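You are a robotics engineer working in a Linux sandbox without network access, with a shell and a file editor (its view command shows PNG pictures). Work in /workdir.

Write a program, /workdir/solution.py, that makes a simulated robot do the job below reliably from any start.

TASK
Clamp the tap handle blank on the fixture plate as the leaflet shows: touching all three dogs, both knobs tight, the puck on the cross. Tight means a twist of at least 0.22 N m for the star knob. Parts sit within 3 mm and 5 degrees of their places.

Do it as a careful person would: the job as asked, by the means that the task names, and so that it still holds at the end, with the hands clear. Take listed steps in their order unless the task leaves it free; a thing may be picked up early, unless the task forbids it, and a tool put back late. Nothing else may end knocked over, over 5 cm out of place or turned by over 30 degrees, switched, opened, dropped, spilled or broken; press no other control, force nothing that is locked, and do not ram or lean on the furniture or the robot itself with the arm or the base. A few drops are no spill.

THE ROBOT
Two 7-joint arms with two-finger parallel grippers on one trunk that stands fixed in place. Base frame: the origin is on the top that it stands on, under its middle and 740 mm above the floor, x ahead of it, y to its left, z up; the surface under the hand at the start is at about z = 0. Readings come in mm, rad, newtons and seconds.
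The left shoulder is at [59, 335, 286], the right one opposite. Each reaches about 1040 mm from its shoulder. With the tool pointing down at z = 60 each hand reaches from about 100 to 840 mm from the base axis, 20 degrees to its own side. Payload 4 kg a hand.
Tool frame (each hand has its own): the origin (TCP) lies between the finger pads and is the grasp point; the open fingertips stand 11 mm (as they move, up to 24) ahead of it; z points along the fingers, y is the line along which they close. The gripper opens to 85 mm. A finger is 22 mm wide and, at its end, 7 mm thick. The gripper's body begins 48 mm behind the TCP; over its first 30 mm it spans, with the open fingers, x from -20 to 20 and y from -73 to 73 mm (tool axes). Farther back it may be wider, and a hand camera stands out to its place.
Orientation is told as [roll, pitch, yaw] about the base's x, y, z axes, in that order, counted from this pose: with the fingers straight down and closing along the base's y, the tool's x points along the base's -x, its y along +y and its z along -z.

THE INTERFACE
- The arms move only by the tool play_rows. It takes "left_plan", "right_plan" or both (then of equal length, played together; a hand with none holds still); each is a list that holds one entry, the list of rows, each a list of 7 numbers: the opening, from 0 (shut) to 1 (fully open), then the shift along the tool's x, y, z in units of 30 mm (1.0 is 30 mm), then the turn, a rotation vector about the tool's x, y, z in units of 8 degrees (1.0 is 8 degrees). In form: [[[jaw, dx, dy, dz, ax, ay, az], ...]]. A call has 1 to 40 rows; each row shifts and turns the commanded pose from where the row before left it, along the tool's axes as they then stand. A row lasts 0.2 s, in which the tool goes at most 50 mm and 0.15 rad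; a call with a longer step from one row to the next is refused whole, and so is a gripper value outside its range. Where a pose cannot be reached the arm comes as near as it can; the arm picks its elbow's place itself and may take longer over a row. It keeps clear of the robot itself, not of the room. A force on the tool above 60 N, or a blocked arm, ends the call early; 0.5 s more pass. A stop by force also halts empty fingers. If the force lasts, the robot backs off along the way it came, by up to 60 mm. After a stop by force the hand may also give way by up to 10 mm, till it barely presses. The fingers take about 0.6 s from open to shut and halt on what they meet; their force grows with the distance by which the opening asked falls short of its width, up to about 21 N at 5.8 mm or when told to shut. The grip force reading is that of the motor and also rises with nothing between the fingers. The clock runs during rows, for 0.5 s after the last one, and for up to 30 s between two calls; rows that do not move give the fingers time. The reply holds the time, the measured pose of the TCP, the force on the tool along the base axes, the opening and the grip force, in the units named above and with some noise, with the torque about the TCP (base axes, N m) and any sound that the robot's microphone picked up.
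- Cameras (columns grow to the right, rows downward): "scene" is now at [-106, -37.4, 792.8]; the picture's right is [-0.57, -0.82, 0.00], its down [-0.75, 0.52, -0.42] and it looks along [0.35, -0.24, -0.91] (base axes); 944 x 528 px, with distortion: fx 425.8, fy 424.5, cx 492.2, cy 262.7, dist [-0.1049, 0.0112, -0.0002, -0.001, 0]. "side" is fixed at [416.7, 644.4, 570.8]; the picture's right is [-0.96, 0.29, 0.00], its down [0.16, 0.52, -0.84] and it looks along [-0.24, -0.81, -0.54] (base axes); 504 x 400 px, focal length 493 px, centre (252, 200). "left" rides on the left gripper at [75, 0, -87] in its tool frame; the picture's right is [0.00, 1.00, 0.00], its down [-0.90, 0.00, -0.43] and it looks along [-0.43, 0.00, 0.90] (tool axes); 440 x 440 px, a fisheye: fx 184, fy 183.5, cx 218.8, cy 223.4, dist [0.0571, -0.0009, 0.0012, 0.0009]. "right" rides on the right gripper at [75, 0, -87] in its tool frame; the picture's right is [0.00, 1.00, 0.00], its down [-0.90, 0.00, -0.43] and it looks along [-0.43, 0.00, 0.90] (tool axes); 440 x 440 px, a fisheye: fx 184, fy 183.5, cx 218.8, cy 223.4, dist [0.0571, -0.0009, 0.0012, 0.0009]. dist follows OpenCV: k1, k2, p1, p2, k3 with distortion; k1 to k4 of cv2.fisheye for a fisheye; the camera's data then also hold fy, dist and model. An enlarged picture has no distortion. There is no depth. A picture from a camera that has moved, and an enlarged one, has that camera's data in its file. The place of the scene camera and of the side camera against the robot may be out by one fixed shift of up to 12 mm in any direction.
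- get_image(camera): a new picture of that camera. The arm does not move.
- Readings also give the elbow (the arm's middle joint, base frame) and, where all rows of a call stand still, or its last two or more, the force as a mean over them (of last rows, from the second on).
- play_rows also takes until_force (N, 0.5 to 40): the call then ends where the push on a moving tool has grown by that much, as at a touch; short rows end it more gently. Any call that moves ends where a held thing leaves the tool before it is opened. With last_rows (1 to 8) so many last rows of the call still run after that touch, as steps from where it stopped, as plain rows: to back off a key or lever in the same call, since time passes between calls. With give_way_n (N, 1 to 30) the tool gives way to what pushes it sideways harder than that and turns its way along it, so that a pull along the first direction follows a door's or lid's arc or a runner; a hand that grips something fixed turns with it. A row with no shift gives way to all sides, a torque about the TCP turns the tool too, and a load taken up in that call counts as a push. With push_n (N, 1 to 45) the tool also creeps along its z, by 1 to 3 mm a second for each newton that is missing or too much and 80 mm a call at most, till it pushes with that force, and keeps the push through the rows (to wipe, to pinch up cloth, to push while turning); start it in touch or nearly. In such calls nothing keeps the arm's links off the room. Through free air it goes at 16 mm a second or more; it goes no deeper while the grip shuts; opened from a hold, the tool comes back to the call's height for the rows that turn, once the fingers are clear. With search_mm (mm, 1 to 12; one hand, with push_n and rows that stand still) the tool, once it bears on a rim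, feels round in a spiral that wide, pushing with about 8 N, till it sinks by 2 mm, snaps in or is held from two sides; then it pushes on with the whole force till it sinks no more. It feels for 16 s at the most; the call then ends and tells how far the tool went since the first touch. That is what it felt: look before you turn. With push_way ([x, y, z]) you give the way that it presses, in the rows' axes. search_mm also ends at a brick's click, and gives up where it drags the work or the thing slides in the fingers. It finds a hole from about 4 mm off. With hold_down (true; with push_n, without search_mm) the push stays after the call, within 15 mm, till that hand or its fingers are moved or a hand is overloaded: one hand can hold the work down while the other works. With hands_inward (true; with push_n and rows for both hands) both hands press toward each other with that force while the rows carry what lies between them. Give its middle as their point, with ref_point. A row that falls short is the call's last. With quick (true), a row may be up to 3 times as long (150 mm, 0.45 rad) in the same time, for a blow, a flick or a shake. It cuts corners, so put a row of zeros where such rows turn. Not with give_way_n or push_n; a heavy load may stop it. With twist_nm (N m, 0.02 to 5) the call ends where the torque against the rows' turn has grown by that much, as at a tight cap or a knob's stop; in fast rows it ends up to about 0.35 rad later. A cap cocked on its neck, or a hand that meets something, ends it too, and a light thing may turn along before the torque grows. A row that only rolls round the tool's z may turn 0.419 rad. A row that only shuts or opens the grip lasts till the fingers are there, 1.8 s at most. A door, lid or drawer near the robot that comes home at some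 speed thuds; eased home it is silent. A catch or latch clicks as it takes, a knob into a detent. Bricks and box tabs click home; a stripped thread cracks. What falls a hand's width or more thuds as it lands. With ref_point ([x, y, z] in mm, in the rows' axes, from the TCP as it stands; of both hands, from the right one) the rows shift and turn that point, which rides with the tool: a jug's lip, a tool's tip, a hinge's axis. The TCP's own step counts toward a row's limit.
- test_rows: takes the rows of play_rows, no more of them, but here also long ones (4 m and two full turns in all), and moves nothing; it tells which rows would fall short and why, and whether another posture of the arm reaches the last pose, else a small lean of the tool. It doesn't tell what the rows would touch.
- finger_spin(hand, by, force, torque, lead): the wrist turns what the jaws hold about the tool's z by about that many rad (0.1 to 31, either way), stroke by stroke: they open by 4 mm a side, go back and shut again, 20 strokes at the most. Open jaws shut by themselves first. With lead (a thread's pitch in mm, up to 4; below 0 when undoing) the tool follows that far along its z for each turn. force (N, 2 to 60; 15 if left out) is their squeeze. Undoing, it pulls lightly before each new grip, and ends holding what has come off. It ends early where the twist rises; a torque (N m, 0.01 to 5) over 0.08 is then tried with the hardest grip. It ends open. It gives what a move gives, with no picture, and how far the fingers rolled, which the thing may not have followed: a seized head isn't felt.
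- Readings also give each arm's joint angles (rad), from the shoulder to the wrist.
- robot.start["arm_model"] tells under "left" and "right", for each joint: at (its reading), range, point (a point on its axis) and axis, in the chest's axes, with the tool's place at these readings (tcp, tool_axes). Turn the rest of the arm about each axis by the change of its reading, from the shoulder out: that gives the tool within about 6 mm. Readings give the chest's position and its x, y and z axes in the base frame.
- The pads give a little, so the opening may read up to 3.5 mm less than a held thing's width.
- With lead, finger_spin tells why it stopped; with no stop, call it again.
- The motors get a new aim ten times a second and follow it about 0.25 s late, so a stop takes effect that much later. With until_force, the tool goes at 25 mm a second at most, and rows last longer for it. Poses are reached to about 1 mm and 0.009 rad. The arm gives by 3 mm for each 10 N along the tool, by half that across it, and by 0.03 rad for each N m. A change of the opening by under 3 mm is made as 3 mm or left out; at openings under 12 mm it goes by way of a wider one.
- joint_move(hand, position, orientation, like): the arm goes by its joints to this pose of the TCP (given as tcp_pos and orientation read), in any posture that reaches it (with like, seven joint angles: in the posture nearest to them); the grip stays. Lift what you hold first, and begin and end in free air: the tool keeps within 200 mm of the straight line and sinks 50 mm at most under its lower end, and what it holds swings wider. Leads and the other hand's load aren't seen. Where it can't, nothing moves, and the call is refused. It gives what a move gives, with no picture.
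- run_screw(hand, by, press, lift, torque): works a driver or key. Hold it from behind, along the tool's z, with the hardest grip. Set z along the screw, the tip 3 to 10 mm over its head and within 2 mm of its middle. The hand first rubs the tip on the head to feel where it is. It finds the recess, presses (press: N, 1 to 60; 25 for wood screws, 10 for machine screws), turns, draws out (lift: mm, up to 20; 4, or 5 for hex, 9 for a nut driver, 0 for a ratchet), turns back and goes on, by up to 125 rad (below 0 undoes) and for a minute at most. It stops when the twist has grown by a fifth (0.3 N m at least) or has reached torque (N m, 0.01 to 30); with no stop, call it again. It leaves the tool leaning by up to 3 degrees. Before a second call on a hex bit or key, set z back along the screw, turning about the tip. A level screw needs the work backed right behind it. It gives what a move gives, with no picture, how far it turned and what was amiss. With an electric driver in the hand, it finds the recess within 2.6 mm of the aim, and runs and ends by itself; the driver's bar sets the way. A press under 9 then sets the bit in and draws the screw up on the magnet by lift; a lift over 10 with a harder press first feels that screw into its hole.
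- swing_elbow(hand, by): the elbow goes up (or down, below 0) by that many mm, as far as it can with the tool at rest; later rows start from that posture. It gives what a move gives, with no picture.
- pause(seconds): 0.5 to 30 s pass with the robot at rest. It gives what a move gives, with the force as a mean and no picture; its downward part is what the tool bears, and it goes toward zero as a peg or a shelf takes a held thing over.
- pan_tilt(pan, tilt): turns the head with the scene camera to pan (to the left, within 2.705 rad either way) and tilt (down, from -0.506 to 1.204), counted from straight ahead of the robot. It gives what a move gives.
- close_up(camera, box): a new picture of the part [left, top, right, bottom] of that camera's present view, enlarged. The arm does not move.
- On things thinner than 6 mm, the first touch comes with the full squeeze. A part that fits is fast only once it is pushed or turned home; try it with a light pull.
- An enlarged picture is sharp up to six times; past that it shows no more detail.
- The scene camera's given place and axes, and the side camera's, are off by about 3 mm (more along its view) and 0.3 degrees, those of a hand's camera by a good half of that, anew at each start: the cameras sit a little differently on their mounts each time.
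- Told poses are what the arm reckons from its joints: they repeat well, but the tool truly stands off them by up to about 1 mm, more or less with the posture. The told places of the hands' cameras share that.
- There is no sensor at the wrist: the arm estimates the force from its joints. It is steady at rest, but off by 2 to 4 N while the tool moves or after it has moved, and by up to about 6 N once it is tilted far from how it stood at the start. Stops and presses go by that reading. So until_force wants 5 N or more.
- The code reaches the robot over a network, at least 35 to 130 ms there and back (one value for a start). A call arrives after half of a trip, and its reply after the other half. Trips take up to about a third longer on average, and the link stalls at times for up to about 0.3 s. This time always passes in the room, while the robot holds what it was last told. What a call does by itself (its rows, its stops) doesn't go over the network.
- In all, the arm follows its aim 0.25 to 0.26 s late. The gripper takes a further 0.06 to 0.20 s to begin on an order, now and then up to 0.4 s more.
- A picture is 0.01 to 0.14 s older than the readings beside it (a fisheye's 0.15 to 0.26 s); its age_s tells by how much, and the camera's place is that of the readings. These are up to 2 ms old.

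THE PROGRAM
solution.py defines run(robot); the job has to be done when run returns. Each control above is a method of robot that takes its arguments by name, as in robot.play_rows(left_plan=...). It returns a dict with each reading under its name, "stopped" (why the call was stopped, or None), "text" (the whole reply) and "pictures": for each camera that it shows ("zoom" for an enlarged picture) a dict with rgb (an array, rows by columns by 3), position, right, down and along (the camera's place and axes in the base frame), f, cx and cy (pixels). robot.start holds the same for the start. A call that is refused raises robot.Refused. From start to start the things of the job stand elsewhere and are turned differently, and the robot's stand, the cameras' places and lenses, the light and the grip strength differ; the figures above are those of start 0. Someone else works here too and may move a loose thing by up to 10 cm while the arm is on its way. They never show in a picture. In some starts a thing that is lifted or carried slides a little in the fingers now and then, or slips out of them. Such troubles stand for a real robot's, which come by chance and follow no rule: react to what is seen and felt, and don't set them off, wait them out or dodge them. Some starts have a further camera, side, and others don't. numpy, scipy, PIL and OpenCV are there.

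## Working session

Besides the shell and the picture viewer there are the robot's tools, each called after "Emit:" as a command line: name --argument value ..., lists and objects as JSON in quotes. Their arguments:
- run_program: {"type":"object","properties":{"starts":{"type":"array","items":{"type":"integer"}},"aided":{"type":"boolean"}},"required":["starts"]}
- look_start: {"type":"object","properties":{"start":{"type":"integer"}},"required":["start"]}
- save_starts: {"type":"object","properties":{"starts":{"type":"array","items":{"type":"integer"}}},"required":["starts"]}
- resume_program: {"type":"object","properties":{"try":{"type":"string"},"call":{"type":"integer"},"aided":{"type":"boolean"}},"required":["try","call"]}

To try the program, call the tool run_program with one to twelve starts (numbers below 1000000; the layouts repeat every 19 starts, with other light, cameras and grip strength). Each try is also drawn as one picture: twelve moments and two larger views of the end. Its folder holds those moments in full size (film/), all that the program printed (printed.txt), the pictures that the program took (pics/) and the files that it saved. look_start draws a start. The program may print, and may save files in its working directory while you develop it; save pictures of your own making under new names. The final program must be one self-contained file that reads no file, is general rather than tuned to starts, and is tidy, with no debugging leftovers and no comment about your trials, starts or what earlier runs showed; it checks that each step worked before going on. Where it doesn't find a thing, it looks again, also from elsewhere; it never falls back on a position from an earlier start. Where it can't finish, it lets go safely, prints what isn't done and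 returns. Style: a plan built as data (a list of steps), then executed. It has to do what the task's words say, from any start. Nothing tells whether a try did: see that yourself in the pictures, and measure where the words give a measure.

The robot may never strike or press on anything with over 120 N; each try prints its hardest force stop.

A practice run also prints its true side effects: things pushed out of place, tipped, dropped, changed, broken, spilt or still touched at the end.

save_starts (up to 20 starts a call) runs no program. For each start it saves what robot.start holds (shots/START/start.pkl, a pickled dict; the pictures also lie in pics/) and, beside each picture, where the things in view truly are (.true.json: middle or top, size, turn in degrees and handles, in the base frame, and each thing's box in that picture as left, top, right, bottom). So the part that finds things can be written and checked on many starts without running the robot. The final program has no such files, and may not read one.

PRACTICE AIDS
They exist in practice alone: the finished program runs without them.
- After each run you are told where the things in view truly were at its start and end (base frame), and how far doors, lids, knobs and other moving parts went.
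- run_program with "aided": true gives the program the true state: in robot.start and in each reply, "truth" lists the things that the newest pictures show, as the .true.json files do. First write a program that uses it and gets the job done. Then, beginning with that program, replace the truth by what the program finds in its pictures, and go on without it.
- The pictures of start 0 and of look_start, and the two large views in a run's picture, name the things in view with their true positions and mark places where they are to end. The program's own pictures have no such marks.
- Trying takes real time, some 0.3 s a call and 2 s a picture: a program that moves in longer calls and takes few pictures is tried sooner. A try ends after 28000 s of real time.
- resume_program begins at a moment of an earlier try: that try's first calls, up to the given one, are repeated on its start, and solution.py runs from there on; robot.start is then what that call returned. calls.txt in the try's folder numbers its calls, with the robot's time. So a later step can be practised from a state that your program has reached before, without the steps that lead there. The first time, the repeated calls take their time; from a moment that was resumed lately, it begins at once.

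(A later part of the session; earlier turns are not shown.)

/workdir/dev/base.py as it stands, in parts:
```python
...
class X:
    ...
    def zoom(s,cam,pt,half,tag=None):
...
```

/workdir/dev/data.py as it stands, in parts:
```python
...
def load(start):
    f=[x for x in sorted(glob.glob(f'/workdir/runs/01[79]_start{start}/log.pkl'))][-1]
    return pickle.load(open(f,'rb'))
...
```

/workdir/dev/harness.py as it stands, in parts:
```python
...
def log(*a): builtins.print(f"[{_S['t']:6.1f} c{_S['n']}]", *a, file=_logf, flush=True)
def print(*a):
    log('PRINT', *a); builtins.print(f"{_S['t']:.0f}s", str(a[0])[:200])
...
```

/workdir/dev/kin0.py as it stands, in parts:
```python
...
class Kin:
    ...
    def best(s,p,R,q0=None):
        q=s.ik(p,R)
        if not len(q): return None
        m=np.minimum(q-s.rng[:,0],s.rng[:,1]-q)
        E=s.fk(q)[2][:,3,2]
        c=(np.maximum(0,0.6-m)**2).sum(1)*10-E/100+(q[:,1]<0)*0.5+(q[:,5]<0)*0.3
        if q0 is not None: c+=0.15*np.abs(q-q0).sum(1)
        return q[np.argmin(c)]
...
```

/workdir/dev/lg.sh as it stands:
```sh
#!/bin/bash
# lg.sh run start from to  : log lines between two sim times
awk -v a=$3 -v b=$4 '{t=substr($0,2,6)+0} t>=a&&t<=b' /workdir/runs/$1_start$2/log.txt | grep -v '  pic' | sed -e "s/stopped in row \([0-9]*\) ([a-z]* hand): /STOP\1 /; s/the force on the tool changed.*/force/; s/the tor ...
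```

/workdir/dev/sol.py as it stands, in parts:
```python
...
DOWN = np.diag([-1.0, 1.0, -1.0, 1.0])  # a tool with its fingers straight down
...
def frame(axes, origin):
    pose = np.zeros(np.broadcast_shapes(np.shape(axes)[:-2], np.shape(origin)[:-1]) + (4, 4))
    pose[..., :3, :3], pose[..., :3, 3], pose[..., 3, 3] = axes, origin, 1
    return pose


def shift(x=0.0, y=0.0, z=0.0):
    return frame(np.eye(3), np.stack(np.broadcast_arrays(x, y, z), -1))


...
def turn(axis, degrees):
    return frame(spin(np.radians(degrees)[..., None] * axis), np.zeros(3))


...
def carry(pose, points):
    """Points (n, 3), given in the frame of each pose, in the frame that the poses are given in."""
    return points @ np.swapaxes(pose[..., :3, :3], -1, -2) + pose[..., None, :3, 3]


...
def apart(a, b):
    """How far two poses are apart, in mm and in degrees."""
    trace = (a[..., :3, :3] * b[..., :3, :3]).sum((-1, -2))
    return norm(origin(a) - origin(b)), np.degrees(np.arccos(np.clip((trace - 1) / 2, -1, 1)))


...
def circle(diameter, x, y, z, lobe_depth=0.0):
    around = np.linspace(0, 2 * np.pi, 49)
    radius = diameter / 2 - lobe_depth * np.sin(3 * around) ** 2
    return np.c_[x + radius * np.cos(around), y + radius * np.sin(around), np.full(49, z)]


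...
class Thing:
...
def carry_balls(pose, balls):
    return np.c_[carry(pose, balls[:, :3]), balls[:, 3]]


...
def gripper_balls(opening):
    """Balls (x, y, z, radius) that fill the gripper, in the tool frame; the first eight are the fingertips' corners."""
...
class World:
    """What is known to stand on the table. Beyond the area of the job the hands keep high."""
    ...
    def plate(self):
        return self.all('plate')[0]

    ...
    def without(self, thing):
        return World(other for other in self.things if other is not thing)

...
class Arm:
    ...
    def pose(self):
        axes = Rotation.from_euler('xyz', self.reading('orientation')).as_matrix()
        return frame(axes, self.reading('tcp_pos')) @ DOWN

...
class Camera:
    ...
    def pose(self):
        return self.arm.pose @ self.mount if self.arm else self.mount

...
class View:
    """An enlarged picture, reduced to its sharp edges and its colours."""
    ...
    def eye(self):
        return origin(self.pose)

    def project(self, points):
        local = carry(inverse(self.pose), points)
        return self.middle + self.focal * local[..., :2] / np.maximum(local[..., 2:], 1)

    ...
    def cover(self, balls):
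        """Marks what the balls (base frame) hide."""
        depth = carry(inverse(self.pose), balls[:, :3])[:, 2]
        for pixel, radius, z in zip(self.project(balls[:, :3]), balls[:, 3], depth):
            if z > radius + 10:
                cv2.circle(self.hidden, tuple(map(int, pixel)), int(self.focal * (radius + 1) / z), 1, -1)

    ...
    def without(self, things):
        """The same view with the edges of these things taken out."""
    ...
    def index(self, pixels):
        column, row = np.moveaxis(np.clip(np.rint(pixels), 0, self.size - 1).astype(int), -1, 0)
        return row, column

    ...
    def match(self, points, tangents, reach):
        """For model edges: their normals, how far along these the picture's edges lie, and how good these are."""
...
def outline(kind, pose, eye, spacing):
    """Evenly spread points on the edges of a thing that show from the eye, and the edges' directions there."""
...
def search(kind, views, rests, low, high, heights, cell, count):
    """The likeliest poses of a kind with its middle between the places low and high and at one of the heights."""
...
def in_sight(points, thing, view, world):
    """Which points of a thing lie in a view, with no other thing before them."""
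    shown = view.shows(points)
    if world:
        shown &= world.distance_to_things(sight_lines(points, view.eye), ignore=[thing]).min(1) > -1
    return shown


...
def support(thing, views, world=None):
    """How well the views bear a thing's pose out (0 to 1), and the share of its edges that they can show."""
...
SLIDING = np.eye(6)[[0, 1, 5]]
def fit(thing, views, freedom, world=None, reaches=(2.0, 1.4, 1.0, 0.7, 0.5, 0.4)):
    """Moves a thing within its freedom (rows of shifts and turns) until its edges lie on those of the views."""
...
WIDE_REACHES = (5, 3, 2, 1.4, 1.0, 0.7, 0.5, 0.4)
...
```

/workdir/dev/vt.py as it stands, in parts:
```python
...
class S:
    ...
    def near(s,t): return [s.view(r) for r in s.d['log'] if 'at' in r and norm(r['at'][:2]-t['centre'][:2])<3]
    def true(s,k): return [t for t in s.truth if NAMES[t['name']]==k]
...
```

View /tmp/a.png

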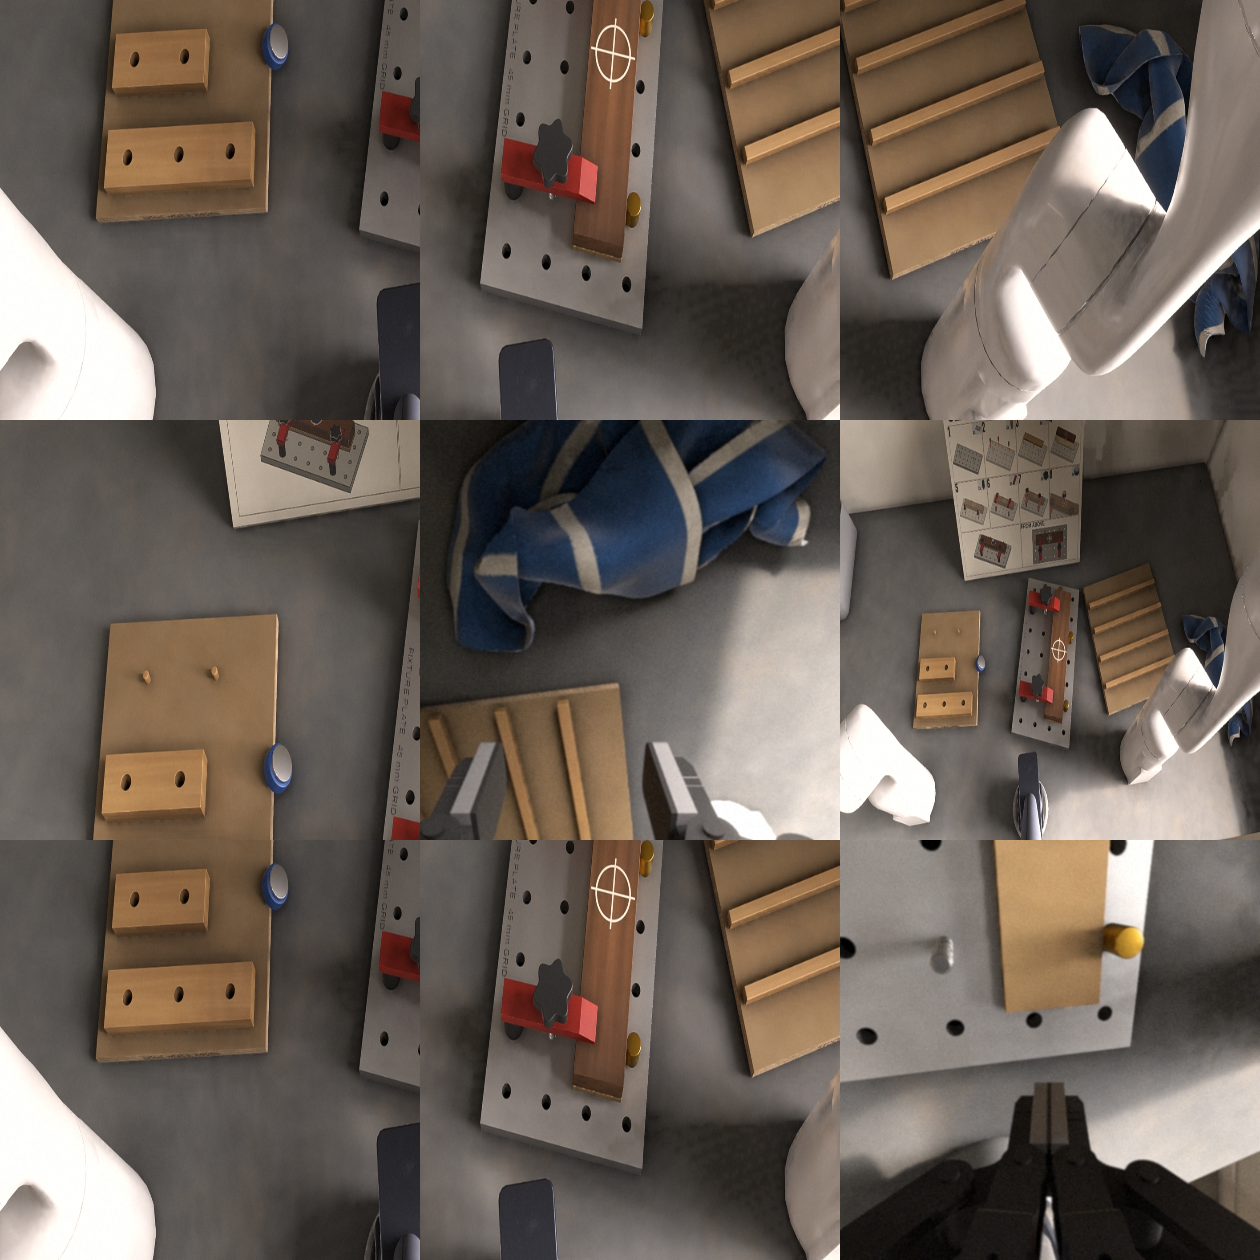

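```bash
cd /workdir; cat dev/pic.py; ls runs/027_start90/pics | wc -l; ls runs/027_start90/pics | head -5; ls runs/027_start90/pics | tail -4; ls runs/027_start90; du -sh runs; df -h /workdir | tail -1; grep -E 'LOWER|FIXTURE|SURVEY' runs/027_start90/log.txt | cut -c1-260; dev/lg.sh 027 90 640 800 150 | grep -E 'STEP|PICK|SEAT|found|SEARCH|STOP|HOLD'
```

```text
import sys,glob,cv2,numpy as np
run,start=sys.argv[1:3]; idx=[int(a) for a in sys.argv[3:]]
fs=sorted(glob.glob(f'/workdir/runs/{run}_start{start}/pics/*zoom.png'))
ims=[cv2.resize(cv2.imread(fs[i-1]),(420,420)) for i in idx]
n=min(len(ims),3 if len(ims)!=4 else 4)
while len(ims)%n: ims.append(ims[0]*0)
cv2.imwrite('/tmp/a.png',np.vstack([np.hstack(ims[i:i+n]) for i in range(0,len(ims),n)]))
1012
000_left.json
000_left.png
000_right.json
000_right.png
000_scene.json
996_zoom.json
996_zoom.png
998_zoom.json
998_zoom.png
calls.txt
film
film.png
log.txt
pics
printed.txt
solution.py
states.pkl
2.4G	runs
/dev/vda        252G  3.9G   78G   5% /
[  12.4 c11]  FIXTURE plate [260.6 -81.9  44.9] T0.0 h164.6 err [-7.4 -2.9  9.9] trueT0 yaw164.0
[  12.4 c11]  FIXTURE board [280.2 246.1  18.7] T0.0 h-3.7 no truth
[  12.4 c11]  FIXTURE leaflet [476.9 -22.6  -0.5] T59.0 h0.5 no truth
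[  47.2 c24]  SURVEY [('plate [267.1 -78.5  35. ] T0.0 h164.5', 'err [-0.9  0.5 -0. ] trueT0 yaw164.0'), ('board [285.  248.3  14. ] T0.0 h-3.6', 'no truth'), ('leaflet [476.3 -12.9   0. ] T59.0 h0.4', 'err [ -93.7    2.1 -133. ] trueT0 yaw-90.0')]
[ 169.4 c90]  LOWER left 0.1 plate moved [ 0.1 -0.6] 0.02
[ 199.0 c110]  LOWER left 0.7 plate moved [-0.2  0.6] 0.04
[ 229.4 c130]  LOWER left -0.6 plate moved [ 0.6 -0.1] -0.01
[ 274.7 c154]  LOWER left 0.0 plate moved [-2.4 -0.6] -0.24
[ 313.8 c176]  LOWER left -0.0 plate moved [1.6 0.4] 0.38
[ 456.5 c274]  LOWER left -1.2 plate moved [ 1.5 -0.1] 0.15
[ 537.1 c328]  LOWER left -0.3 plate moved [0.2 0.5] 0.1
[ 575.4 c350]  LOWER left 2.1 plate moved [-0.7 -1.5] -0.08
[ 608.8 c370]  LOWER left -0.6 plate moved [0.6 1.2] 0.03
[ 650.8 c393]  LOWER left 14.7 plate moved [-2.9 -3.3] -0.79
[ 685.7 c415]  LOWER left 20.4 plate moved [ 1.6 -1.5] 0.62
[ 722.6 c437]  LOWER left 20.2 plate moved [ 0.  -0.2] 0.02
[ 747.7 c447]  LOWER left 20.2 plate moved [-0.3 -0.3] -0.01
[ 772.9 c457]  LOWER left 20.1 plate moved [0.1 0.3] 0.03
[1161.3 c690]  LOWER left -3.9 plate moved [-1.4  2.8] -0.04
[1189.8 c710]  LOWER left -0.2 plate moved [-1.7 -0.6] 1.32
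[1287.5 c781]  LOWER left 0.7 plate moved [ 0.3 -0.1] 0.24
[642.5 c387] HOLD post shift [0. 0. 0.] turn [0. 0. 0.] | old err [-1.8 -1.4 1.2] trueT1 yaw131.0 | new err [-1.8 -1.4 1.2] trueT1 yaw131.0 sup 0.65 0
[649.8 c392] L 6 jaw 0 UF6 -> [212.5 10.6 63.7] [0.4 -60.3 -151.3] F [2.9 4.2 3.5] Tz 0.12 w 21.6 j [0.4 1. -0. 1.9 -0.8 1.2 -0.2] STOP3 force
[650.8 c393] L 5 jaw 0 UF6 -> [212.4 10.8 63.3] [0.1 -60.3 -151.] F [1.1 5.6 1.6] Tz 0.22 w 21.6 j [0.4 1. -0. 1.9 -0.8 1.2 -0.2] STOP2 force
[654.2 c394] SEARCH sank 13.4
[654.2 c394] SEAT True post err [-1.6 -1.9 2.] trueT1 yaw130.0
[663.7 c400] found post [198.3 4.5 27.5] T0.0 h-151.5 err [-0.7 -0.5 0.5] trueT0 yaw130.0 [0.78]
[663.7 c400] STEP put the bar at (-90, -20) cpu 35
[663.7 c400] PICK left bar [220.7 -297. 28.5] T0.0 h7.9 cost 1.5 width 24 lean 0 0 to [357.1 -90.4 50.]
[679.5 c409] HOLD bar shift [0. 0. 0.] turn [0. 0. 0.] | old err [0.7 0.9 0.2] trueT1 yaw164.0 | new err [0.7 0.9 0.2] trueT1 yaw164.0 sup 0.78 0.78 p
[684.5 c414] L 7 jaw 0 UF6 -> [360.3 -86.5 96.4] [-0.2 0.1 74.7] F [1. 2.1 2.] Tz -0.1 w 24.0 j [0.8 0.7 -0.3 1.6 0.3 0.9 0.7] STOP3 force
[685.7 c415] L 6 jaw 0 UF6 -> [360.4 -86.7 96.4] [-0.2 0.2 74.7] F [1.6 1.7 2.] Tz -0.06 w 24.0 j [0.8 0.7 -0.3 1.6 0.3 0.9 0.7] STOP2 force
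[695.5 c416] SEARCH sank 19.9
[695.5 c416] SEAT True bar err [0.1 0.3 0.5] trueT0 yaw165.0
[701.2 c422] found bar [362. -81. 55.6] T0.0 h-105.5 err [-1. -0. -0.4] trueT0 yaw165.0 [0.75]
[701.2 c422] STEP put the bar at (90, -20) cpu 36
[701.2 c422] PICK left bar [339.5 -280.5 28.9] T0.0 h7.9 cost 1.3 width 24 lean 0 0 to [185.1 -43.7 50.]
[716.5 c431] HOLD bar shift [0. 0. 0.] turn [0. 0. 0.] | old err [0.4 1. -0.3] trueT0 yaw165.0 | new err [0.4 1. -0.3] trueT0 yaw165.0 sup 0.73 0.75 p
[721.6 c436] L 7 jaw 0 UF6 -> [186.4 -39.4 95.9] [0.1 -0.2 74.8] F [0.6 0.9 3.8] Tz -0.03 w 24.0 j [1. 0.5 -0.3 2. 0.3 0.7 0.3] STOP3 force
[722.6 c437] L 6 jaw 0 UF6 -> [186.5 -39.6 95.9] [0.1 -0.1 74.8] F [0.4 0.6 3.2] Tz -0.12 w 24.0 j [1. 0.5 -0.3 2. 0.3 0.7 0.3] STOP2 force
[739.6 c438] SEARCH sank 0.4
[739.6 c438] SEAT False bar err [0.6 1.2 -0.2] trueT1 yaw164.0
[741.7 c441] HOLD bar shift [0. 0. 0.] turn [0. 0. 0.] | old err [0.5 1.3 -0.3] trueT0 yaw165.0 | new err [0.5 1.3 -0.3] trueT0 yaw165.0 sup 0.74 0.75
[746.7 c446] L 7 jaw 0 UF6 -> [186.1 -38.9 95.9] [-0.2 0. 74.4] F [1.1 3.2 3.] Tz -0.09 w 24.0 j [1. 0.5 -0.4 2. 0.3 0.7 0.3] STOP3 force
[747.7 c447] L 6 jaw 0 UF6 -> [186.1 -39. 95.9] [-0.2 0. 74.4] F [1.5 2.7 3.2] Tz 0.02 w 24.0 j [1. 0.5 -0.4 2. 0.3 0.7 0.3] STOP2 force
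[764.7 c448] SEARCH sank 0.1
[764.7 c448] SEAT False bar err [0.3 1.4 0.1] trueT0 yaw164.0
[766.8 c451] HOLD bar shift [0. 0. 0.] turn [0. 0. 0.] | old err [0.4 0.9 -0.3] trueT0 yaw165.0 | new err [0.4 0.9 -0.3] trueT0 yaw165.0 sup 0.74 0.76
[771.8 c456] L 7 jaw 0 UF6 -> [186.5 -38.6 95.8] [0.2 0. 74.7] F [1.5 0.4 2.1] Tz -0.03 w 24.0 j [1. 0.5 -0.4 2. 0.3 0.7 0.3] STOP3 force
[772.9 c457] L 6 jaw 0 UF6 -> [186.8 -38.6 95.8] [0.1 0. 74.7] F [1.4 1.4 2.1] Tz 0.11 w 24.0 j [1. 0.5 -0.4 2. 0.3 0.7 0.3] STOP2 force
[786.0 c458] SEARCH sank 20.1
[786.0 c458] SEAT True bar err [0.7 1.2 0.] trueT0 yaw165.0
[792.2 c464] found bar [187.4 -33.9 55.4] T0.0 h-105.5 err [-0.6 0.1 -0.6] trueT0 yaw165.0 [0.75]
[792.2 c464] STEP put the knob at (-90, -20) cpu 37
[792.2 c464] PICK left knob [356.4 189.4 22.8] T0.0 h-25.1 cost 2.3 width 37.5 lean 0 0 to [358.6 -91.1 69.]
```

```bash
cd /workdir; sed -i "s|^fs=sorted(glob.glob(f'/workdir/runs/{run}_start{start}/pics/\*zoom.png'))|fs=sorted(glob.glob(f'/workdir/runs/{run}_start{start}/pics/*zoom.png'),key=lambda f:int(f.split('/')[-1].split('_')[0]))|" dev/pic.py; grep -E "pic 1[012][0-9] " runs/027_start90/log.txt | awk '{t=substr($0,2,6)+0} t>=640&&t<=820' | cut -c1-70; python dev/pic.py 027 90 106 111 116 126 127 128 218 220 271
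```

```text
[ 642.5 c387]    pic 106 {'camera': 'left', 'box': [165, 192, 272, 300
[ 642.5 c388]    pic 107 {'camera': 'left', 'box': [112, 46, 327, 272]
[ 661.7 c398]    pic 108 {'camera': 'left', 'box': [171, 150, 265, 244
[ 663.7 c400]    pic 109 {'camera': 'left', 'box': [242, 145, 333, 240
[ 667.0 c402]    pic 110 {'camera': 'left', 'box': [156, 154, 281, 281
[ 679.5 c409]    pic 111 {'camera': 'left', 'box': [134, 161, 303, 334
[ 679.5 c410]    pic 112 {'camera': 'left', 'box': [118, 122, 319, 323
[ 699.2 c420]    pic 113 {'camera': 'left', 'box': [158, 136, 279, 259
[ 701.2 c422]    pic 114 {'camera': 'left', 'box': [224, 134, 342, 255
[ 704.0 c424]    pic 115 {'camera': 'left', 'box': [155, 154, 282, 281
[ 716.5 c431]    pic 116 {'camera': 'left', 'box': [134, 161, 303, 334
[ 716.5 c432]    pic 117 {'camera': 'left', 'box': [118, 121, 319, 323
[ 741.7 c441]    pic 118 {'camera': 'left', 'box': [134, 161, 303, 334
[ 741.7 c442]    pic 119 {'camera': 'left', 'box': [118, 122, 319, 324
[ 766.8 c451]    pic 120 {'camera': 'left', 'box': [134, 161, 303, 334
[ 766.8 c452]    pic 121 {'camera': 'left', 'box': [117, 122, 318, 323
[ 789.6 c462]    pic 122 {'camera': 'left', 'box': [158, 137, 279, 260
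[ 792.2 c464]    pic 123 {'camera': 'left', 'box': [198, 160, 313, 275
[ 796.7 c466]    pic 124 {'camera': 'left', 'box': [171, 171, 265, 266
[ 809.3 c473]    pic 125 {'camera': 'left', 'box': [148, 179, 289, 324
[ 809.3 c474]    pic 126 {'camera': 'left', 'box': [114, 125, 323, 337
[ 815.5 c480]    pic 127 {'camera': 'left', 'box': [159, 149, 253, 243
[ 817.8 c482]    pic 128 {'camera': 'left', 'box': [213, 173, 302, 263
[ 819.9 c484]    pic 129 {'camera': 'left', 'box': [133, 113, 306, 290
```

View /tmp/a.png

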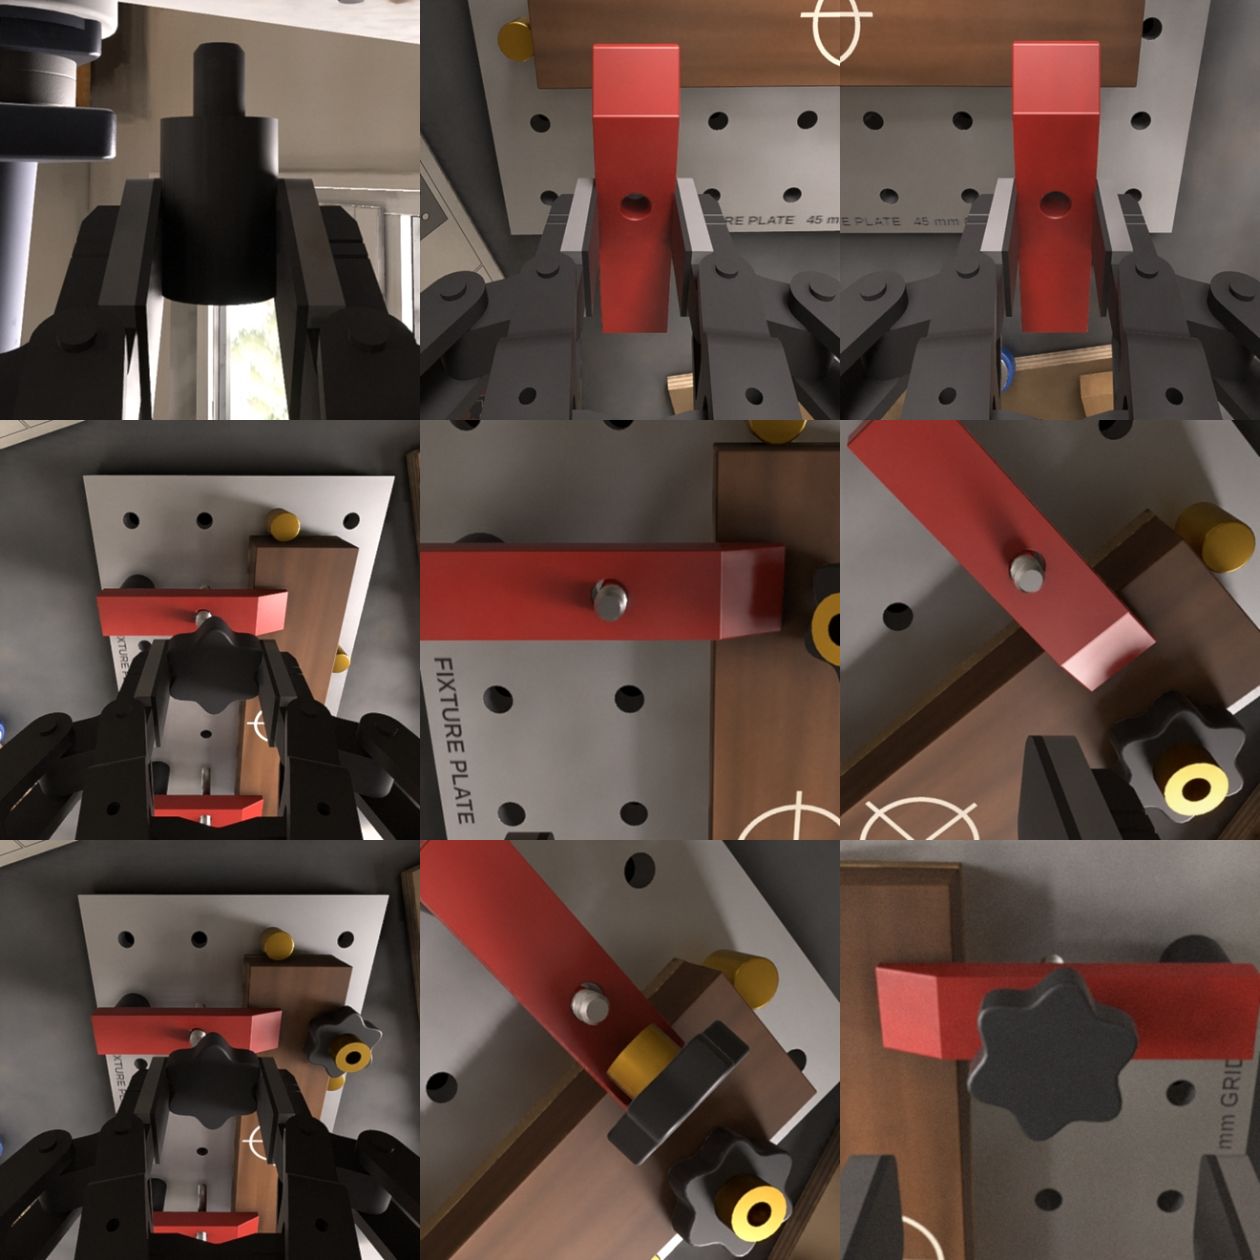

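```bash
cd /workdir; cat dev/ed.py; cat dev/tp.py | head -60; cat runs/027_start90/pics/$(ls runs/027_start90/pics | grep zoom.json | head -1); python - <<'E'
import json,glob
for f in sorted(glob.glob('/workdir/shots/*/pics/*scene.true.json'))[:19]:
    d=json.load(open(f)); d=d if isinstance(d,list) else d.get('things',d)
    for x in d:
        if x['name'] in('stock board',): print(f.split('/')[3],{k:v for k,v in x.items() if k!='box'})
E
ls shots | head -50 | tr '\n' ' '
```

```text
def sub(f,a,b,n=1):
    f='/workdir/src/'+[x for x in __import__('os').listdir('/workdir/src') if x.startswith(f)][0]
    s=open(f).read(); assert s.count(a)==n,(f,a,s.count(a)); open(f,'w').write(s.replace(a,b))
def between(f,a,b,new):
    f='/workdir/src/'+[x for x in __import__('os').listdir('/workdir/src') if x.startswith(f)][0]
    s=open(f).read(); assert s.count(a)==1,(f,a,s.count(a)); i=s.index(a); j=s.index(b,i+1) if b else len(s); open(f,'w').write(s[:i]+new+s[j:])
from tq import *
import sys
WS={**pickle.load(open('worlds0.pkl','rb')),**pickle.load(open('worlds1.pkl','rb'))}
def lean(p): return angle(p[:3,2],-Z)
class W2(Worker):
    def pick(s,m):
        s.m=m
        if not m.arm.resting: pass
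        for a in s.cell.arms:
            if a is not m.arm: s.cell.put(a,a.rest)
        h=backed_off(m.start@m.grip,gripper_balls(m.opening)); m.arm.opening=m.opening
        r=m.arm.route(h)
        if not r: print('R1',origin(m.arm.pose),m.arm.joints,origin(h),m.arm.posture(h)[0],why(m.arm,np.array([h]),m.arm.balls(),[]),m.arm.link_clearance(m.arm.posture(h)[0]),m.arm.link_clearance(m.arm.joints),m.arm.clearance(np.array([m.arm.pose,h]),m.arm.balls(),floor=70))
        s.cell.put(m.arm,h)
        s.world.things.remove(m.thing); m.arm.held=m.thing; m.arm.hold=inverse(m.grip); s.cell.reply[m.arm.side+'_width']=m.grips.width
        p=m.start@m.grip; s.cell.put(m.arm,shift(z=max(30,HIGH-lowest(p,m.arm.balls())))@p)
        g=m.target@m.grip; h=shift(z=max(ENTRY.get(m.thing.kind,0)+15,HIGH-lowest(g,m.arm.balls())))@g
        r2=m.arm.route(h); s.cell.put(m.arm,h)
        s.out.append(f"{m.thing.kind}{m.arm.side[0].upper()}{m.cost:.0f}({lean(p):.0f}>{lean(g):.0f})"+("E" if m.grips.width!=WIDTHS[m.thing.kind] else "")+('' if r else '!r1')+('' if r2 else '!r2'))
    def seat(s,a,t): return True
    def lower(s,a,t,e=0): s.out[-1]='PARK:'+s.out[-1]
    def release(s,a,drop=0):
        t=a.held; a.held=None; t.pose=s.m.target
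        if tilt(t.pose)<60 and tilt(t.pose)>1: t=levelled(t); t.pose[2,3]=18
        s.world.add(t); a.opening=s.m.opening; s.cell.put(a,backed_off(s.m.target@s.m.grip,a.balls()))
    def tryreach(s,g):
        p=s.world.plate; m=cheapest(plan_move(arm,p,g,room=0) for arm in s.cell.arms_for(origin(p.pose@g.tools[0])))
        if not m: return 'NONE'
        for a in s.cell.arms:
            if a is not m.arm: s.cell.put(a,a.rest)
        m.arm.opening=m.opening; h=backed_off(m.start@m.grip,m.arm.balls()); r=m.arm.route(h); s.cell.put(m.arm,h)
        return f"{m.arm.side[0]}{m.cost:.0f}/{lean(m.start@m.grip):.0f}"+('' if r else '!r')
    def snug(s,step):
        t=s.occupant(step); t.pose=s.place_of(step); o=[]
        for spot,f in SHOVES:
            o.append(s.tryreach(grips_at(np.r_[np.add(step.place[:2],spot),FLUSH]-18*turn(Z,f)[:3,0],f)))
        o.append(s.tryreach(grips_at((22,36.1,FLUSH),90,55,77)))
        s.out.append('SN['+' '.join(o)+']'); s.finished.add(step)
    def square(s,step):
        s.out.append('SQ'+s.tryreach(grips_at(origin(step.pose@shift(-44,0,2)),0,24,46))); s.finished.add(step)
    def tighten(s,step):
        t=s.occupant(step)
        for stroke in (240, 180, 120, 60):
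            if m := cheapest(plan_move(arm, t, grips_across(t.kind,0), room=13, roll=stroke) for arm in s.cell.arms_for(t.centre)): break
        s.out.append(f"tight{m.arm.side[0]}{stroke}" if m else 'NOTIGHT'); t.pose=s.place_of(step); s.finished.add(step)
for st in sorted(WS)[int(sys.argv[1])::2] if __name__=='__main__' else []:
    t0=time.time(); c=FakeCell(WS[st]['start'])
    for k,p in WS[st]['things']: c.world.add(Thing(k,p))
    plan=PLAN[1:-1]; w=W2(c,plan); w.out=[]
    for i in range(40):
        u=[s for s in plan if not w.is_done(s)]
        if not u: break
        try: getattr(w,u[0].action)(u[0])
        except Trouble as e: w.out.append('TROUBLE '+str(e)); break
    print(st%19,*w.out,round(time.time()-t0,1),flush=True)
{"position": [-100.1, -6.0, 788.8], "right": [-0.0985, -0.9951, 0.0], "down": [-0.9275, 0.0918, -0.3624], "along": [0.3606, -0.0357, -0.932], "f": 572.5, "cx": 437.2, "cy": 339.9, "age_s": 0.12}10 {'name': 'stock board', 'centre': [298.0, -457.0, 11.0], 'size': [250.0, 270.0, 22.0], 'yaw': -88.0, 'tilt': 0, 'foot_top_z': [0.0, 22.0]}
13 {'name': 'stock board', 'centre': [304.0, -523.0, 11.0], 'size': [250.0, 270.0, 22.0], 'yaw': -90.0, 'tilt': 0, 'foot_top_z': [0.0, 22.0]}
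3 {'name': 'stock board', 'centre': [308.0, -471.0, 11.0], 'size': [250.0, 270.0, 22.0], 'yaw': -92.0, 'tilt': 0, 'foot_top_z': [0.0, 22.0]}
5 {'name': 'stock board', 'centre': [292.0, -472.0, 11.0], 'size': [250.0, 270.0, 22.0], 'yaw': -90.0, 'tilt': 0, 'foot_top_z': [0.0, 22.0]}
0 1 10 11 12 13 14 15 16 17 18 2 3 4 40 5 6 7 8 9 
```

```bash
cd /workdir/dev; cat > rl.py <<'E'
"""helpers to reload a run: log, states, views"""
import re,glob,json,pickle,cv2,numpy as np,types
from sol import *
np.set_printoptions(precision=1,suppress=True,linewidth=200)
class Run:
    def __init__(s,run,start):
        s.dir=f'/workdir/runs/{run}_start{start}'
        s.log=open(s.dir+'/log.txt').read().split('\n')
        s.states=pickle.load(open(s.dir+'/states.pkl','rb'))
        s.files=sorted(glob.glob(s.dir+'/pics/*zoom.png'),key=lambda f:int(f.split('/')[-1].split('_')[0]))
        s.pics={}; arm={}
        for i,l in enumerate(s.log):
            m=re.match(r'\[\s*([\d.]+) c(\d+)\]\s+([LR]) \d+ jaw .*-> \[(.*?)\] \[(.*?)\] F.* w ([\d.]+)',l)
            if m:
                f=lambda t:np.array(t.split(),float)
                arm[{'L':'left','R':'right'}[m[3]]]=(frame(Rotation.from_euler('xyz',f(m[5]),degrees=True).as_matrix(),f(m[4]))@DOWN,float(m[6]))
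            m=re.match(r"\[\s*([\d.]+) c(\d+)\]\s+pic (\d+) \{'camera': '(\w+)'",l)
            if m: s.pics[int(m[3])]=dict(t=float(m[1]),call=int(m[2]),cam=m[4],arm=arm.get(m[4]),line=i)
        s.start=next(iter(s.states.values()))['start']
    def state(s,call):
        ks=[k for k in s.states if k<=call and s.states[k]['things']]
        return s.states[max(ks)] if ks else s.states[min(k for k in s.states if s.states[k]['things'])]
    def world(s,call): return World([Thing(k,p.copy()) for k,p in s.state(call)['things']])
    def view(s,n):
        p=s.pics[n]; f=s.files[n-1]; pic=json.load(open(f[:-4]+'.json')); pic['rgb']=cv2.imread(f)[...,::-1].copy()
        st=s.state(p['call']); logs=np.log(s.start['pictures'][p['cam']]['rgb'].reshape(-1,3)+8.0)
        cam=types.SimpleNamespace(correction=st['cams'][['left','right','scene'].index(p['cam'])][1],cast=np.median(logs-logs[:,1:2],0))
        v=View(cam,pic)
        if p['arm']: v.cover(carry_balls(p['arm'][0],gripper_balls(p['arm'][1])))
        return v
def draw(v,things,world=None,size=520):
    im=v.rgb[...,::-1].copy(); im[v.hidden>0]//=2; k=size/im.shape[1]; im=cv2.resize(im,None,fx=k,fy=k)
    for t in things:
        pts=outline(t.kind,t.pose,v.eye,2)[0]; pts=pts[in_sight(pts,t,v,world)]
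        for p in (v.project(pts)+.5)*k: cv2.circle(im,tuple(map(int,p)),1,(0,255,0),-1)
    return im
def rectify(v,pose,z,half=(170,170),k=2):
    u,w=np.meshgrid(np.arange(-half[0],half[0],1/k),np.arange(half[1],-half[1],-1/k))
    px=v.project(carry(pose,np.c_[u.ravel(),w.ravel(),np.full(u.size,z)])).astype(np.float32).reshape(*u.shape,2)
    im=cv2.remap(v.rgb[...,::-1].copy(),px[...,0],px[...,1],cv2.INTER_LINEAR)
    for a in range(-150,151,50):
        cv2.line(im,(int((a+half[0])*k),0),(int((a+half[0])*k),12),(0,255,0)); cv2.line(im,(0,int((half[1]-a)*k)),(12,int((half[1]-a)*k)),(0,255,0))
    return im
E
python - <<'E'
from rl import *
r=Run('027',76); ns=[n for n,p in r.pics.items() if p['cam']=='scene']; print(ns)
v=r.view(ns[-1]); v0=r.view(ns[-7])
P=shift(302,-526)@turn(Z,-1.)
cv2.imwrite('/tmp/a.png',np.hstack([rectify(v,P,22),rectify(v,P,10)]))
E
```

```text
[1, 2, 3, 4, 5, 6, 7, 141, 142, 143, 144, 145, 146, 147]
```

View /tmp/a.png

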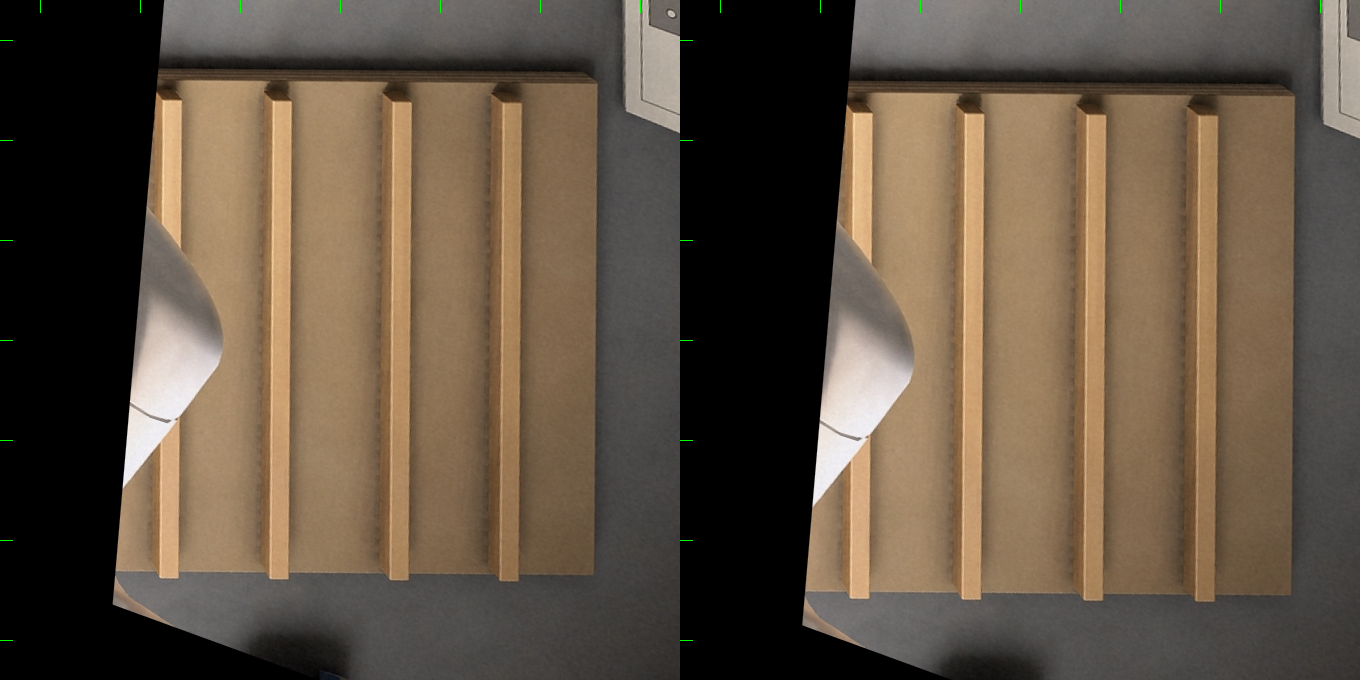

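```bash
cd /workdir/dev; cat > tf.py <<'E'
from rl import *
import sys,time
rng=np.random.default_rng(0)
def robust(plate,v,w,seeds,reaches):
    out=[]
    for s in seeds:
        t=Thing('plate',plate.pose@s); w2=w.without(plate)
        fit(t,[v],SLIDING,w2,reaches); out.append((support(t,[v],w2),t))
    return max(out,key=lambda x:x[0][0])
for st in map(int,sys.argv[1:]):
    r=Run('027',st)
    for n,p in r.pics.items():
        if p['cam']=='scene' or p['t']<60 or p['t']>1400: continue
        prev=r.log[p['line']-1]; nxt=r.log[p['line']+1]
        kind='aim' if 'HOLD' in prev else 'loc' if 'LOCATE' in nxt else 'reach' if any(k in ' '.join(r.log[p['line']-3:p['line']]) for k in('SHOVE ','PINCH ')) else None
        if not kind: continue
        w=r.world(p['call']); v=r.view(n); plate=w.plate
        if kind=='aim':
            k=re.search(r'HOLD (\w+)',prev)[1]
        t0=time.time()
        (s0,sh),best=robust(plate,v,w,[np.eye(4)],(8,6,*WIDE_REACHES))
        (s1,_),near=robust(plate,v,w,[np.eye(4)],WIDE_REACHES[2:])
        ref=best if s0>s1 else near
        ok=[0,0]; bad=[]
        for i in range(6):
            a=rng.uniform(0,6.28); q=Thing('plate',ref.pose@shift(6*np.cos(a),6*np.sin(a))@turn(Z,rng.uniform(-1.5,1.5)))
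            w.things[0]=q
            for j,re_ in enumerate((WIDE_REACHES,(8,6,*WIDE_REACHES))):
                (s,_),t=robust(q,v,w,[np.eye(4)],re_); g=apart(t.pose,ref.pose)[0]<1.0; ok[j]+=g
                if not g: bad.append(round(s,2))
        print(st,n,kind,f'share {sh:.2f} wide {s0:.2f} near {s1:.2f} diff',np.r_[apart(best.pose,near.pose)],'moved',np.r_[apart(ref.pose,plate.pose)],ok,max(bad,default=''),flush=True)
E
python tf.py 90 > /tmp/f0.txt & python tf.py 78 > /tmp/f1.txt; wait; cat /tmp/f0.txt /tmp/f1.txt
```

```text
90 41 aim share 0.47 wide 0.64 near 0.65 diff [0. 0.] moved [0.6 0. ] [np.int64(3), np.int64(6)] 0.35
90 46 aim share 0.56 wide 0.42 near 0.43 diff [0. 0.] moved [0.6 0. ] [np.int64(6), np.int64(6)] 
90 51 aim share 0.47 wide 0.56 near 0.56 diff [0. 0.] moved [0.6 0. ] [np.int64(2), np.int64(6)] 0.27
90 56 aim share 0.18 wide 0.57 near 0.57 diff [0. 0.] moved [2.4 0.2] [np.int64(3), np.int64(3)] 0.35
90 61 aim share 0.48 wide 0.31 near 0.31 diff [0. 0.] moved [1.7 0.4] [np.int64(5), np.int64(5)] 0.13
90 64 loc share 0.58 wide 0.72 near 0.72 diff [0. 0.] moved [0.7 0. ] [np.int64(6), np.int64(6)] 
90 65 reach share 0.48 wide 0.70 near 0.70 diff [0. 0.] moved [0.7 0.3] [np.int64(6), np.int64(6)] 
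90 66 reach share 0.26 wide 0.73 near 0.73 diff [0. 0.] moved [0.2 0.1] [np.int64(6), np.int64(6)] 
90 67 reach share 0.43 wide 0.50 near 0.50 diff [0. 0.] moved [0.5 0. ] [np.int64(6), np.int64(6)] 
90 68 loc share 0.60 wide 0.69 near 0.69 diff [0. 0.] moved [0.8 0.1] [np.int64(6), np.int64(6)] 
90 69 reach share 0.45 wide 0.66 near 0.65 diff [0. 0.] moved [0.9 0.3] [np.int64(6), np.int64(6)] 
90 70 reach share 0.29 wide 0.73 near 0.73 diff [0. 0.] moved [0.7 0. ] [np.int64(6), np.int64(6)] 
90 71 reach share 0.44 wide 0.50 near 0.50 diff [0. 0.] moved [2.  0.1] [np.int64(5), np.int64(6)] 0.29
90 72 loc share 0.61 wide 0.63 near 0.63 diff [0. 0.] moved [1.  0.1] [np.int64(6), np.int64(6)] 
90 73 reach share 0.45 wide 0.68 near 0.68 diff [0. 0.] moved [0.4 0.1] [np.int64(6), np.int64(6)] 
90 74 reach share 0.28 wide 0.73 near 0.73 diff [0. 0.] moved [1.8 0.2] [np.int64(6), np.int64(6)] 
90 75 reach share 0.43 wide 0.49 near 0.49 diff [0. 0.] moved [1.3 0.3] [np.int64(6), np.int64(6)] 
90 76 loc share 0.61 wide 0.70 near 0.70 diff [0. 0.] moved [0. 0.] [np.int64(6), np.int64(6)] 
90 79 aim share 0.41 wide 0.34 near 0.34 diff [0. 0.] moved [1.5 0.2] [np.int64(2), np.int64(3)] 0.26
90 82 loc share 0.61 wide 0.67 near 0.67 diff [0. 0.] moved [1.2 0. ] [np.int64(5), np.int64(6)] 0.43
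90 83 reach share 0.45 wide 0.68 near 0.68 diff [0. 0.] moved [1.3 0.2] [np.int64(6), np.int64(6)] 
90 84 reach share 0.26 wide 0.68 near 0.68 diff [0. 0.] moved [2.1 0.1] [np.int64(4), np.int64(5)] 0.46
90 85 reach share 0.38 wide 0.49 near 0.49 diff [0. 0.] moved [1.6 0.1] [np.int64(4), np.int64(5)] 0.31
90 86 loc share 0.61 wide 0.69 near 0.69 diff [0. 0.] moved [1.  0.1] [np.int64(5), np.int64(6)] 0.43
90 92 aim share 0.38 wide 0.58 near 0.58 diff [0. 0.] moved [0.5 0.1] [np.int64(6), np.int64(6)] 
90 97 aim share 0.26 wide 0.51 near 0.51 diff [0. 0.] moved [1.7 0.1] [np.int64(6), np.int64(6)] 
90 102 aim share 0.36 wide 0.61 near 0.61 diff [0. 0.] moved [1.4 0. ] [np.int64(4), np.int64(6)] 0.48
90 107 aim share 0.37 wide 0.55 near 0.53 diff [0.2 0.2] moved [4.2 0.6] [np.int64(4), np.int64(6)] 0.46
90 112 aim share 0.36 wide 0.71 near 0.30 diff [5.1 0. ] moved [4.5 0.6] [np.int64(6), np.int64(6)] 
90 117 aim share 0.32 wide 0.70 near 0.24 diff [5.4 0. ] moved [5.2 0. ] [np.int64(6), np.int64(6)] 
90 119 aim share 0.32 wide 0.70 near 0.25 diff [5.8 0. ] moved [5.2 0. ] [np.int64(6), np.int64(6)] 
90 121 aim share 0.33 wide 0.71 near 0.23 diff [5. 0.] moved [5.2 0. ] [np.int64(6), np.int64(6)] 
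90 126 aim share 0.55 wide 0.59 near 0.32 diff [8.2 0. ] moved [5.8 0.1] [np.int64(6), np.int64(6)] 
90 218 aim share 0.55 wide 0.60 near 0.31 diff [7.9 0. ] moved [8.3 0. ] [np.int64(6), np.int64(6)] 
90 223 aim share 0.24 wide 0.61 near 0.07 diff [8.1 0.5] moved [7.6 0. ] [np.int64(3), np.int64(5)] 0.31
90 228 aim share 0.30 wide 0.65 near 0.15 diff [6.3 1.7] moved [5.2 0. ] [np.int64(6), np.int64(6)] 
90 233 aim share 0.38 wide 0.73 near 0.22 diff [4.5 1.7] moved [7.3 1.3] [np.int64(6), np.int64(6)] 
90 241 aim share 0.47 wide 0.58 near 0.58 diff [0. 0.] moved [4.8 1.7] [np.int64(4), np.int64(6)] 0.31
90 250 aim share 0.38 wide 0.43 near 0.43 diff [0. 0.] moved [0.4 0.2] [np.int64(0), np.int64(1)] 0.36
90 255 aim share 0.37 wide 0.56 near 0.56 diff [0. 0.] moved [0.1 0.1] [np.int64(6), np.int64(6)] 
90 258 loc share 0.43 wide 0.66 near 0.66 diff [0. 0.] moved [0.3 0.1] [np.int64(6), np.int64(6)] 
90 259 reach share 0.30 wide 0.62 near 0.62 diff [0. 0.] moved [0.2 0. ] [np.int64(6), np.int64(6)] 
90 260 reach share 0.23 wide 0.71 near 0.71 diff [0. 0.] moved [1.6 0.5] [np.int64(6), np.int64(6)] 
90 261 reach share 0.32 wide 0.51 near 0.51 diff [0. 0.] moved [0.6 0.1] [np.int64(5), np.int64(5)] 0.32
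90 262 loc share 0.52 wide 0.66 near 0.66 diff [0. 0.] moved [0.9 0.1] [np.int64(6), np.int64(6)] 
90 266 loc share 0.22 wide 0.69 near 0.69 diff [0. 0.] moved [0. 0.] [np.int64(6), np.int64(6)] 
90 267 loc share 0.24 wide 0.75 near 0.75 diff [0. 0.] moved [0. 0.] [np.int64(4), np.int64(6)] 0.38
78 41 aim share 0.49 wide 0.82 near 0.82 diff [0. 0.] moved [0.8 0.2] [np.int64(6), np.int64(6)] 
78 46 aim share 0.60 wide 0.69 near 0.69 diff [0. 0.] moved [0.3 0.1] [np.int64(5), np.int64(6)] 0.22
78 51 aim share 0.31 wide 0.58 near 0.58 diff [0. 0.] moved [1.1 0.1] [np.int64(5), np.int64(6)] 0.24
78 56 aim share 0.47 wide 0.40 near 0.40 diff [0. 0.] moved [0.9 0. ] [np.int64(5), np.int64(6)] 0.1
78 59 loc share 0.63 wide 0.78 near 0.78 diff [0. 0.] moved [1.  0.2] [np.int64(6), np.int64(6)] 
78 60 reach share 0.43 wide 0.83 near 0.83 diff [0. 0.] moved [0.6 0.1] [np.int64(6), np.int64(6)] 
78 61 reach share 0.44 wide 0.62 near 0.62 diff [0. 0.] moved [1.1 0.2] [np.int64(5), np.int64(6)] 0.35
78 62 reach share 0.42 wide 0.78 near 0.78 diff [0. 0.] moved [0.5 0. ] [np.int64(5), np.int64(6)] 0.27
78 63 loc share 0.60 wide 0.84 near 0.84 diff [0. 0.] moved [0. 0.] [np.int64(5), np.int64(6)] 0.18
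78 66 aim share 0.42 wide 0.31 near 0.31 diff [0. 0.] moved [1.1 0.7] [np.int64(5), np.int64(5)] 0.26
78 69 loc share 0.68 wide 0.85 near 0.85 diff [0. 0.] moved [1.1 0.6] [np.int64(6), np.int64(6)] 
78 70 reach share 0.42 wide 0.76 near 0.76 diff [0. 0.] moved [1.2 0.7] [np.int64(6), np.int64(6)] 
78 71 reach share 0.45 wide 0.62 near 0.62 diff [0. 0.] moved [1.2 0.7] [np.int64(3), np.int64(6)] 0.36
78 72 reach share 0.40 wide 0.71 near 0.71 diff [0. 0.] moved [1.  0.5] [np.int64(5), np.int64(6)] 0.2
78 73 loc share 0.64 wide 0.83 near 0.83 diff [0. 0.] moved [0.8 0.1] [np.int64(6), np.int64(6)] 
78 74 reach share 0.43 wide 0.81 near 0.81 diff [0. 0.] moved [0.7 0.2] [np.int64(6), np.int64(6)] 
78 75 reach share 0.45 wide 0.62 near 0.62 diff [0. 0.] moved [0.8 0.2] [np.int64(3), np.int64(6)] 0.37
78 76 reach share 0.38 wide 0.73 near 0.73 diff [0. 0.] moved [0.6 0. ] [np.int64(6), np.int64(6)] 
78 77 loc share 0.70 wide 0.86 near 0.86 diff [0. 0.] moved [0.2 0.2] [np.int64(6), np.int64(6)] 
78 83 aim share 0.32 wide 0.83 near 0.83 diff [0. 0.] moved [0.3 0.1] [np.int64(6), np.int64(6)] 
78 100 aim share 0.28 wide 0.76 near 0.76 diff [0. 0.] moved [0.5 0.1] [np.int64(4), np.int64(6)] 0.3
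78 105 aim share 0.14 wide 0.54 near 0.55 diff [0. 0.] moved [0.8 0. ] [np.int64(5), np.int64(6)] 0.26
78 110 aim share 0.36 wide 0.73 near 0.73 diff [0. 0.] moved [1.  0.1] [np.int64(6), np.int64(6)] 
78 115 aim share 0.33 wide 0.60 near 0.60 diff [0. 0.] moved [0.3 0.1] [np.int64(6), np.int64(6)] 
78 120 aim share 0.55 wide 0.60 near 0.60 diff [0. 0.] moved [0.6 0. ] [np.int64(6), np.int64(6)] 
78 125 aim share 0.58 wide 0.59 near 0.59 diff [0. 0.] moved [1.4 0. ] [np.int64(6), np.int64(6)] 
78 128 loc share 0.51 wide 0.77 near 0.77 diff [0. 0.] moved [0.8 0.2] [np.int64(5), np.int64(6)] 0.19
78 132 loc share 0.19 wide 0.77 near 0.77 diff [0. 0.] moved [0. 0.] [np.int64(5), np.int64(5)] 0.39
78 133 loc share 0.19 wide 0.75 near 0.75 diff [0. 0.] moved [0. 0.] [np.int64(3), np.int64(6)] 0.23
78 142 aim share 0.39 wide 0.63 near 0.63 diff [0. 0.] moved [1.1 0.1] [np.int64(6), np.int64(6)] 
```

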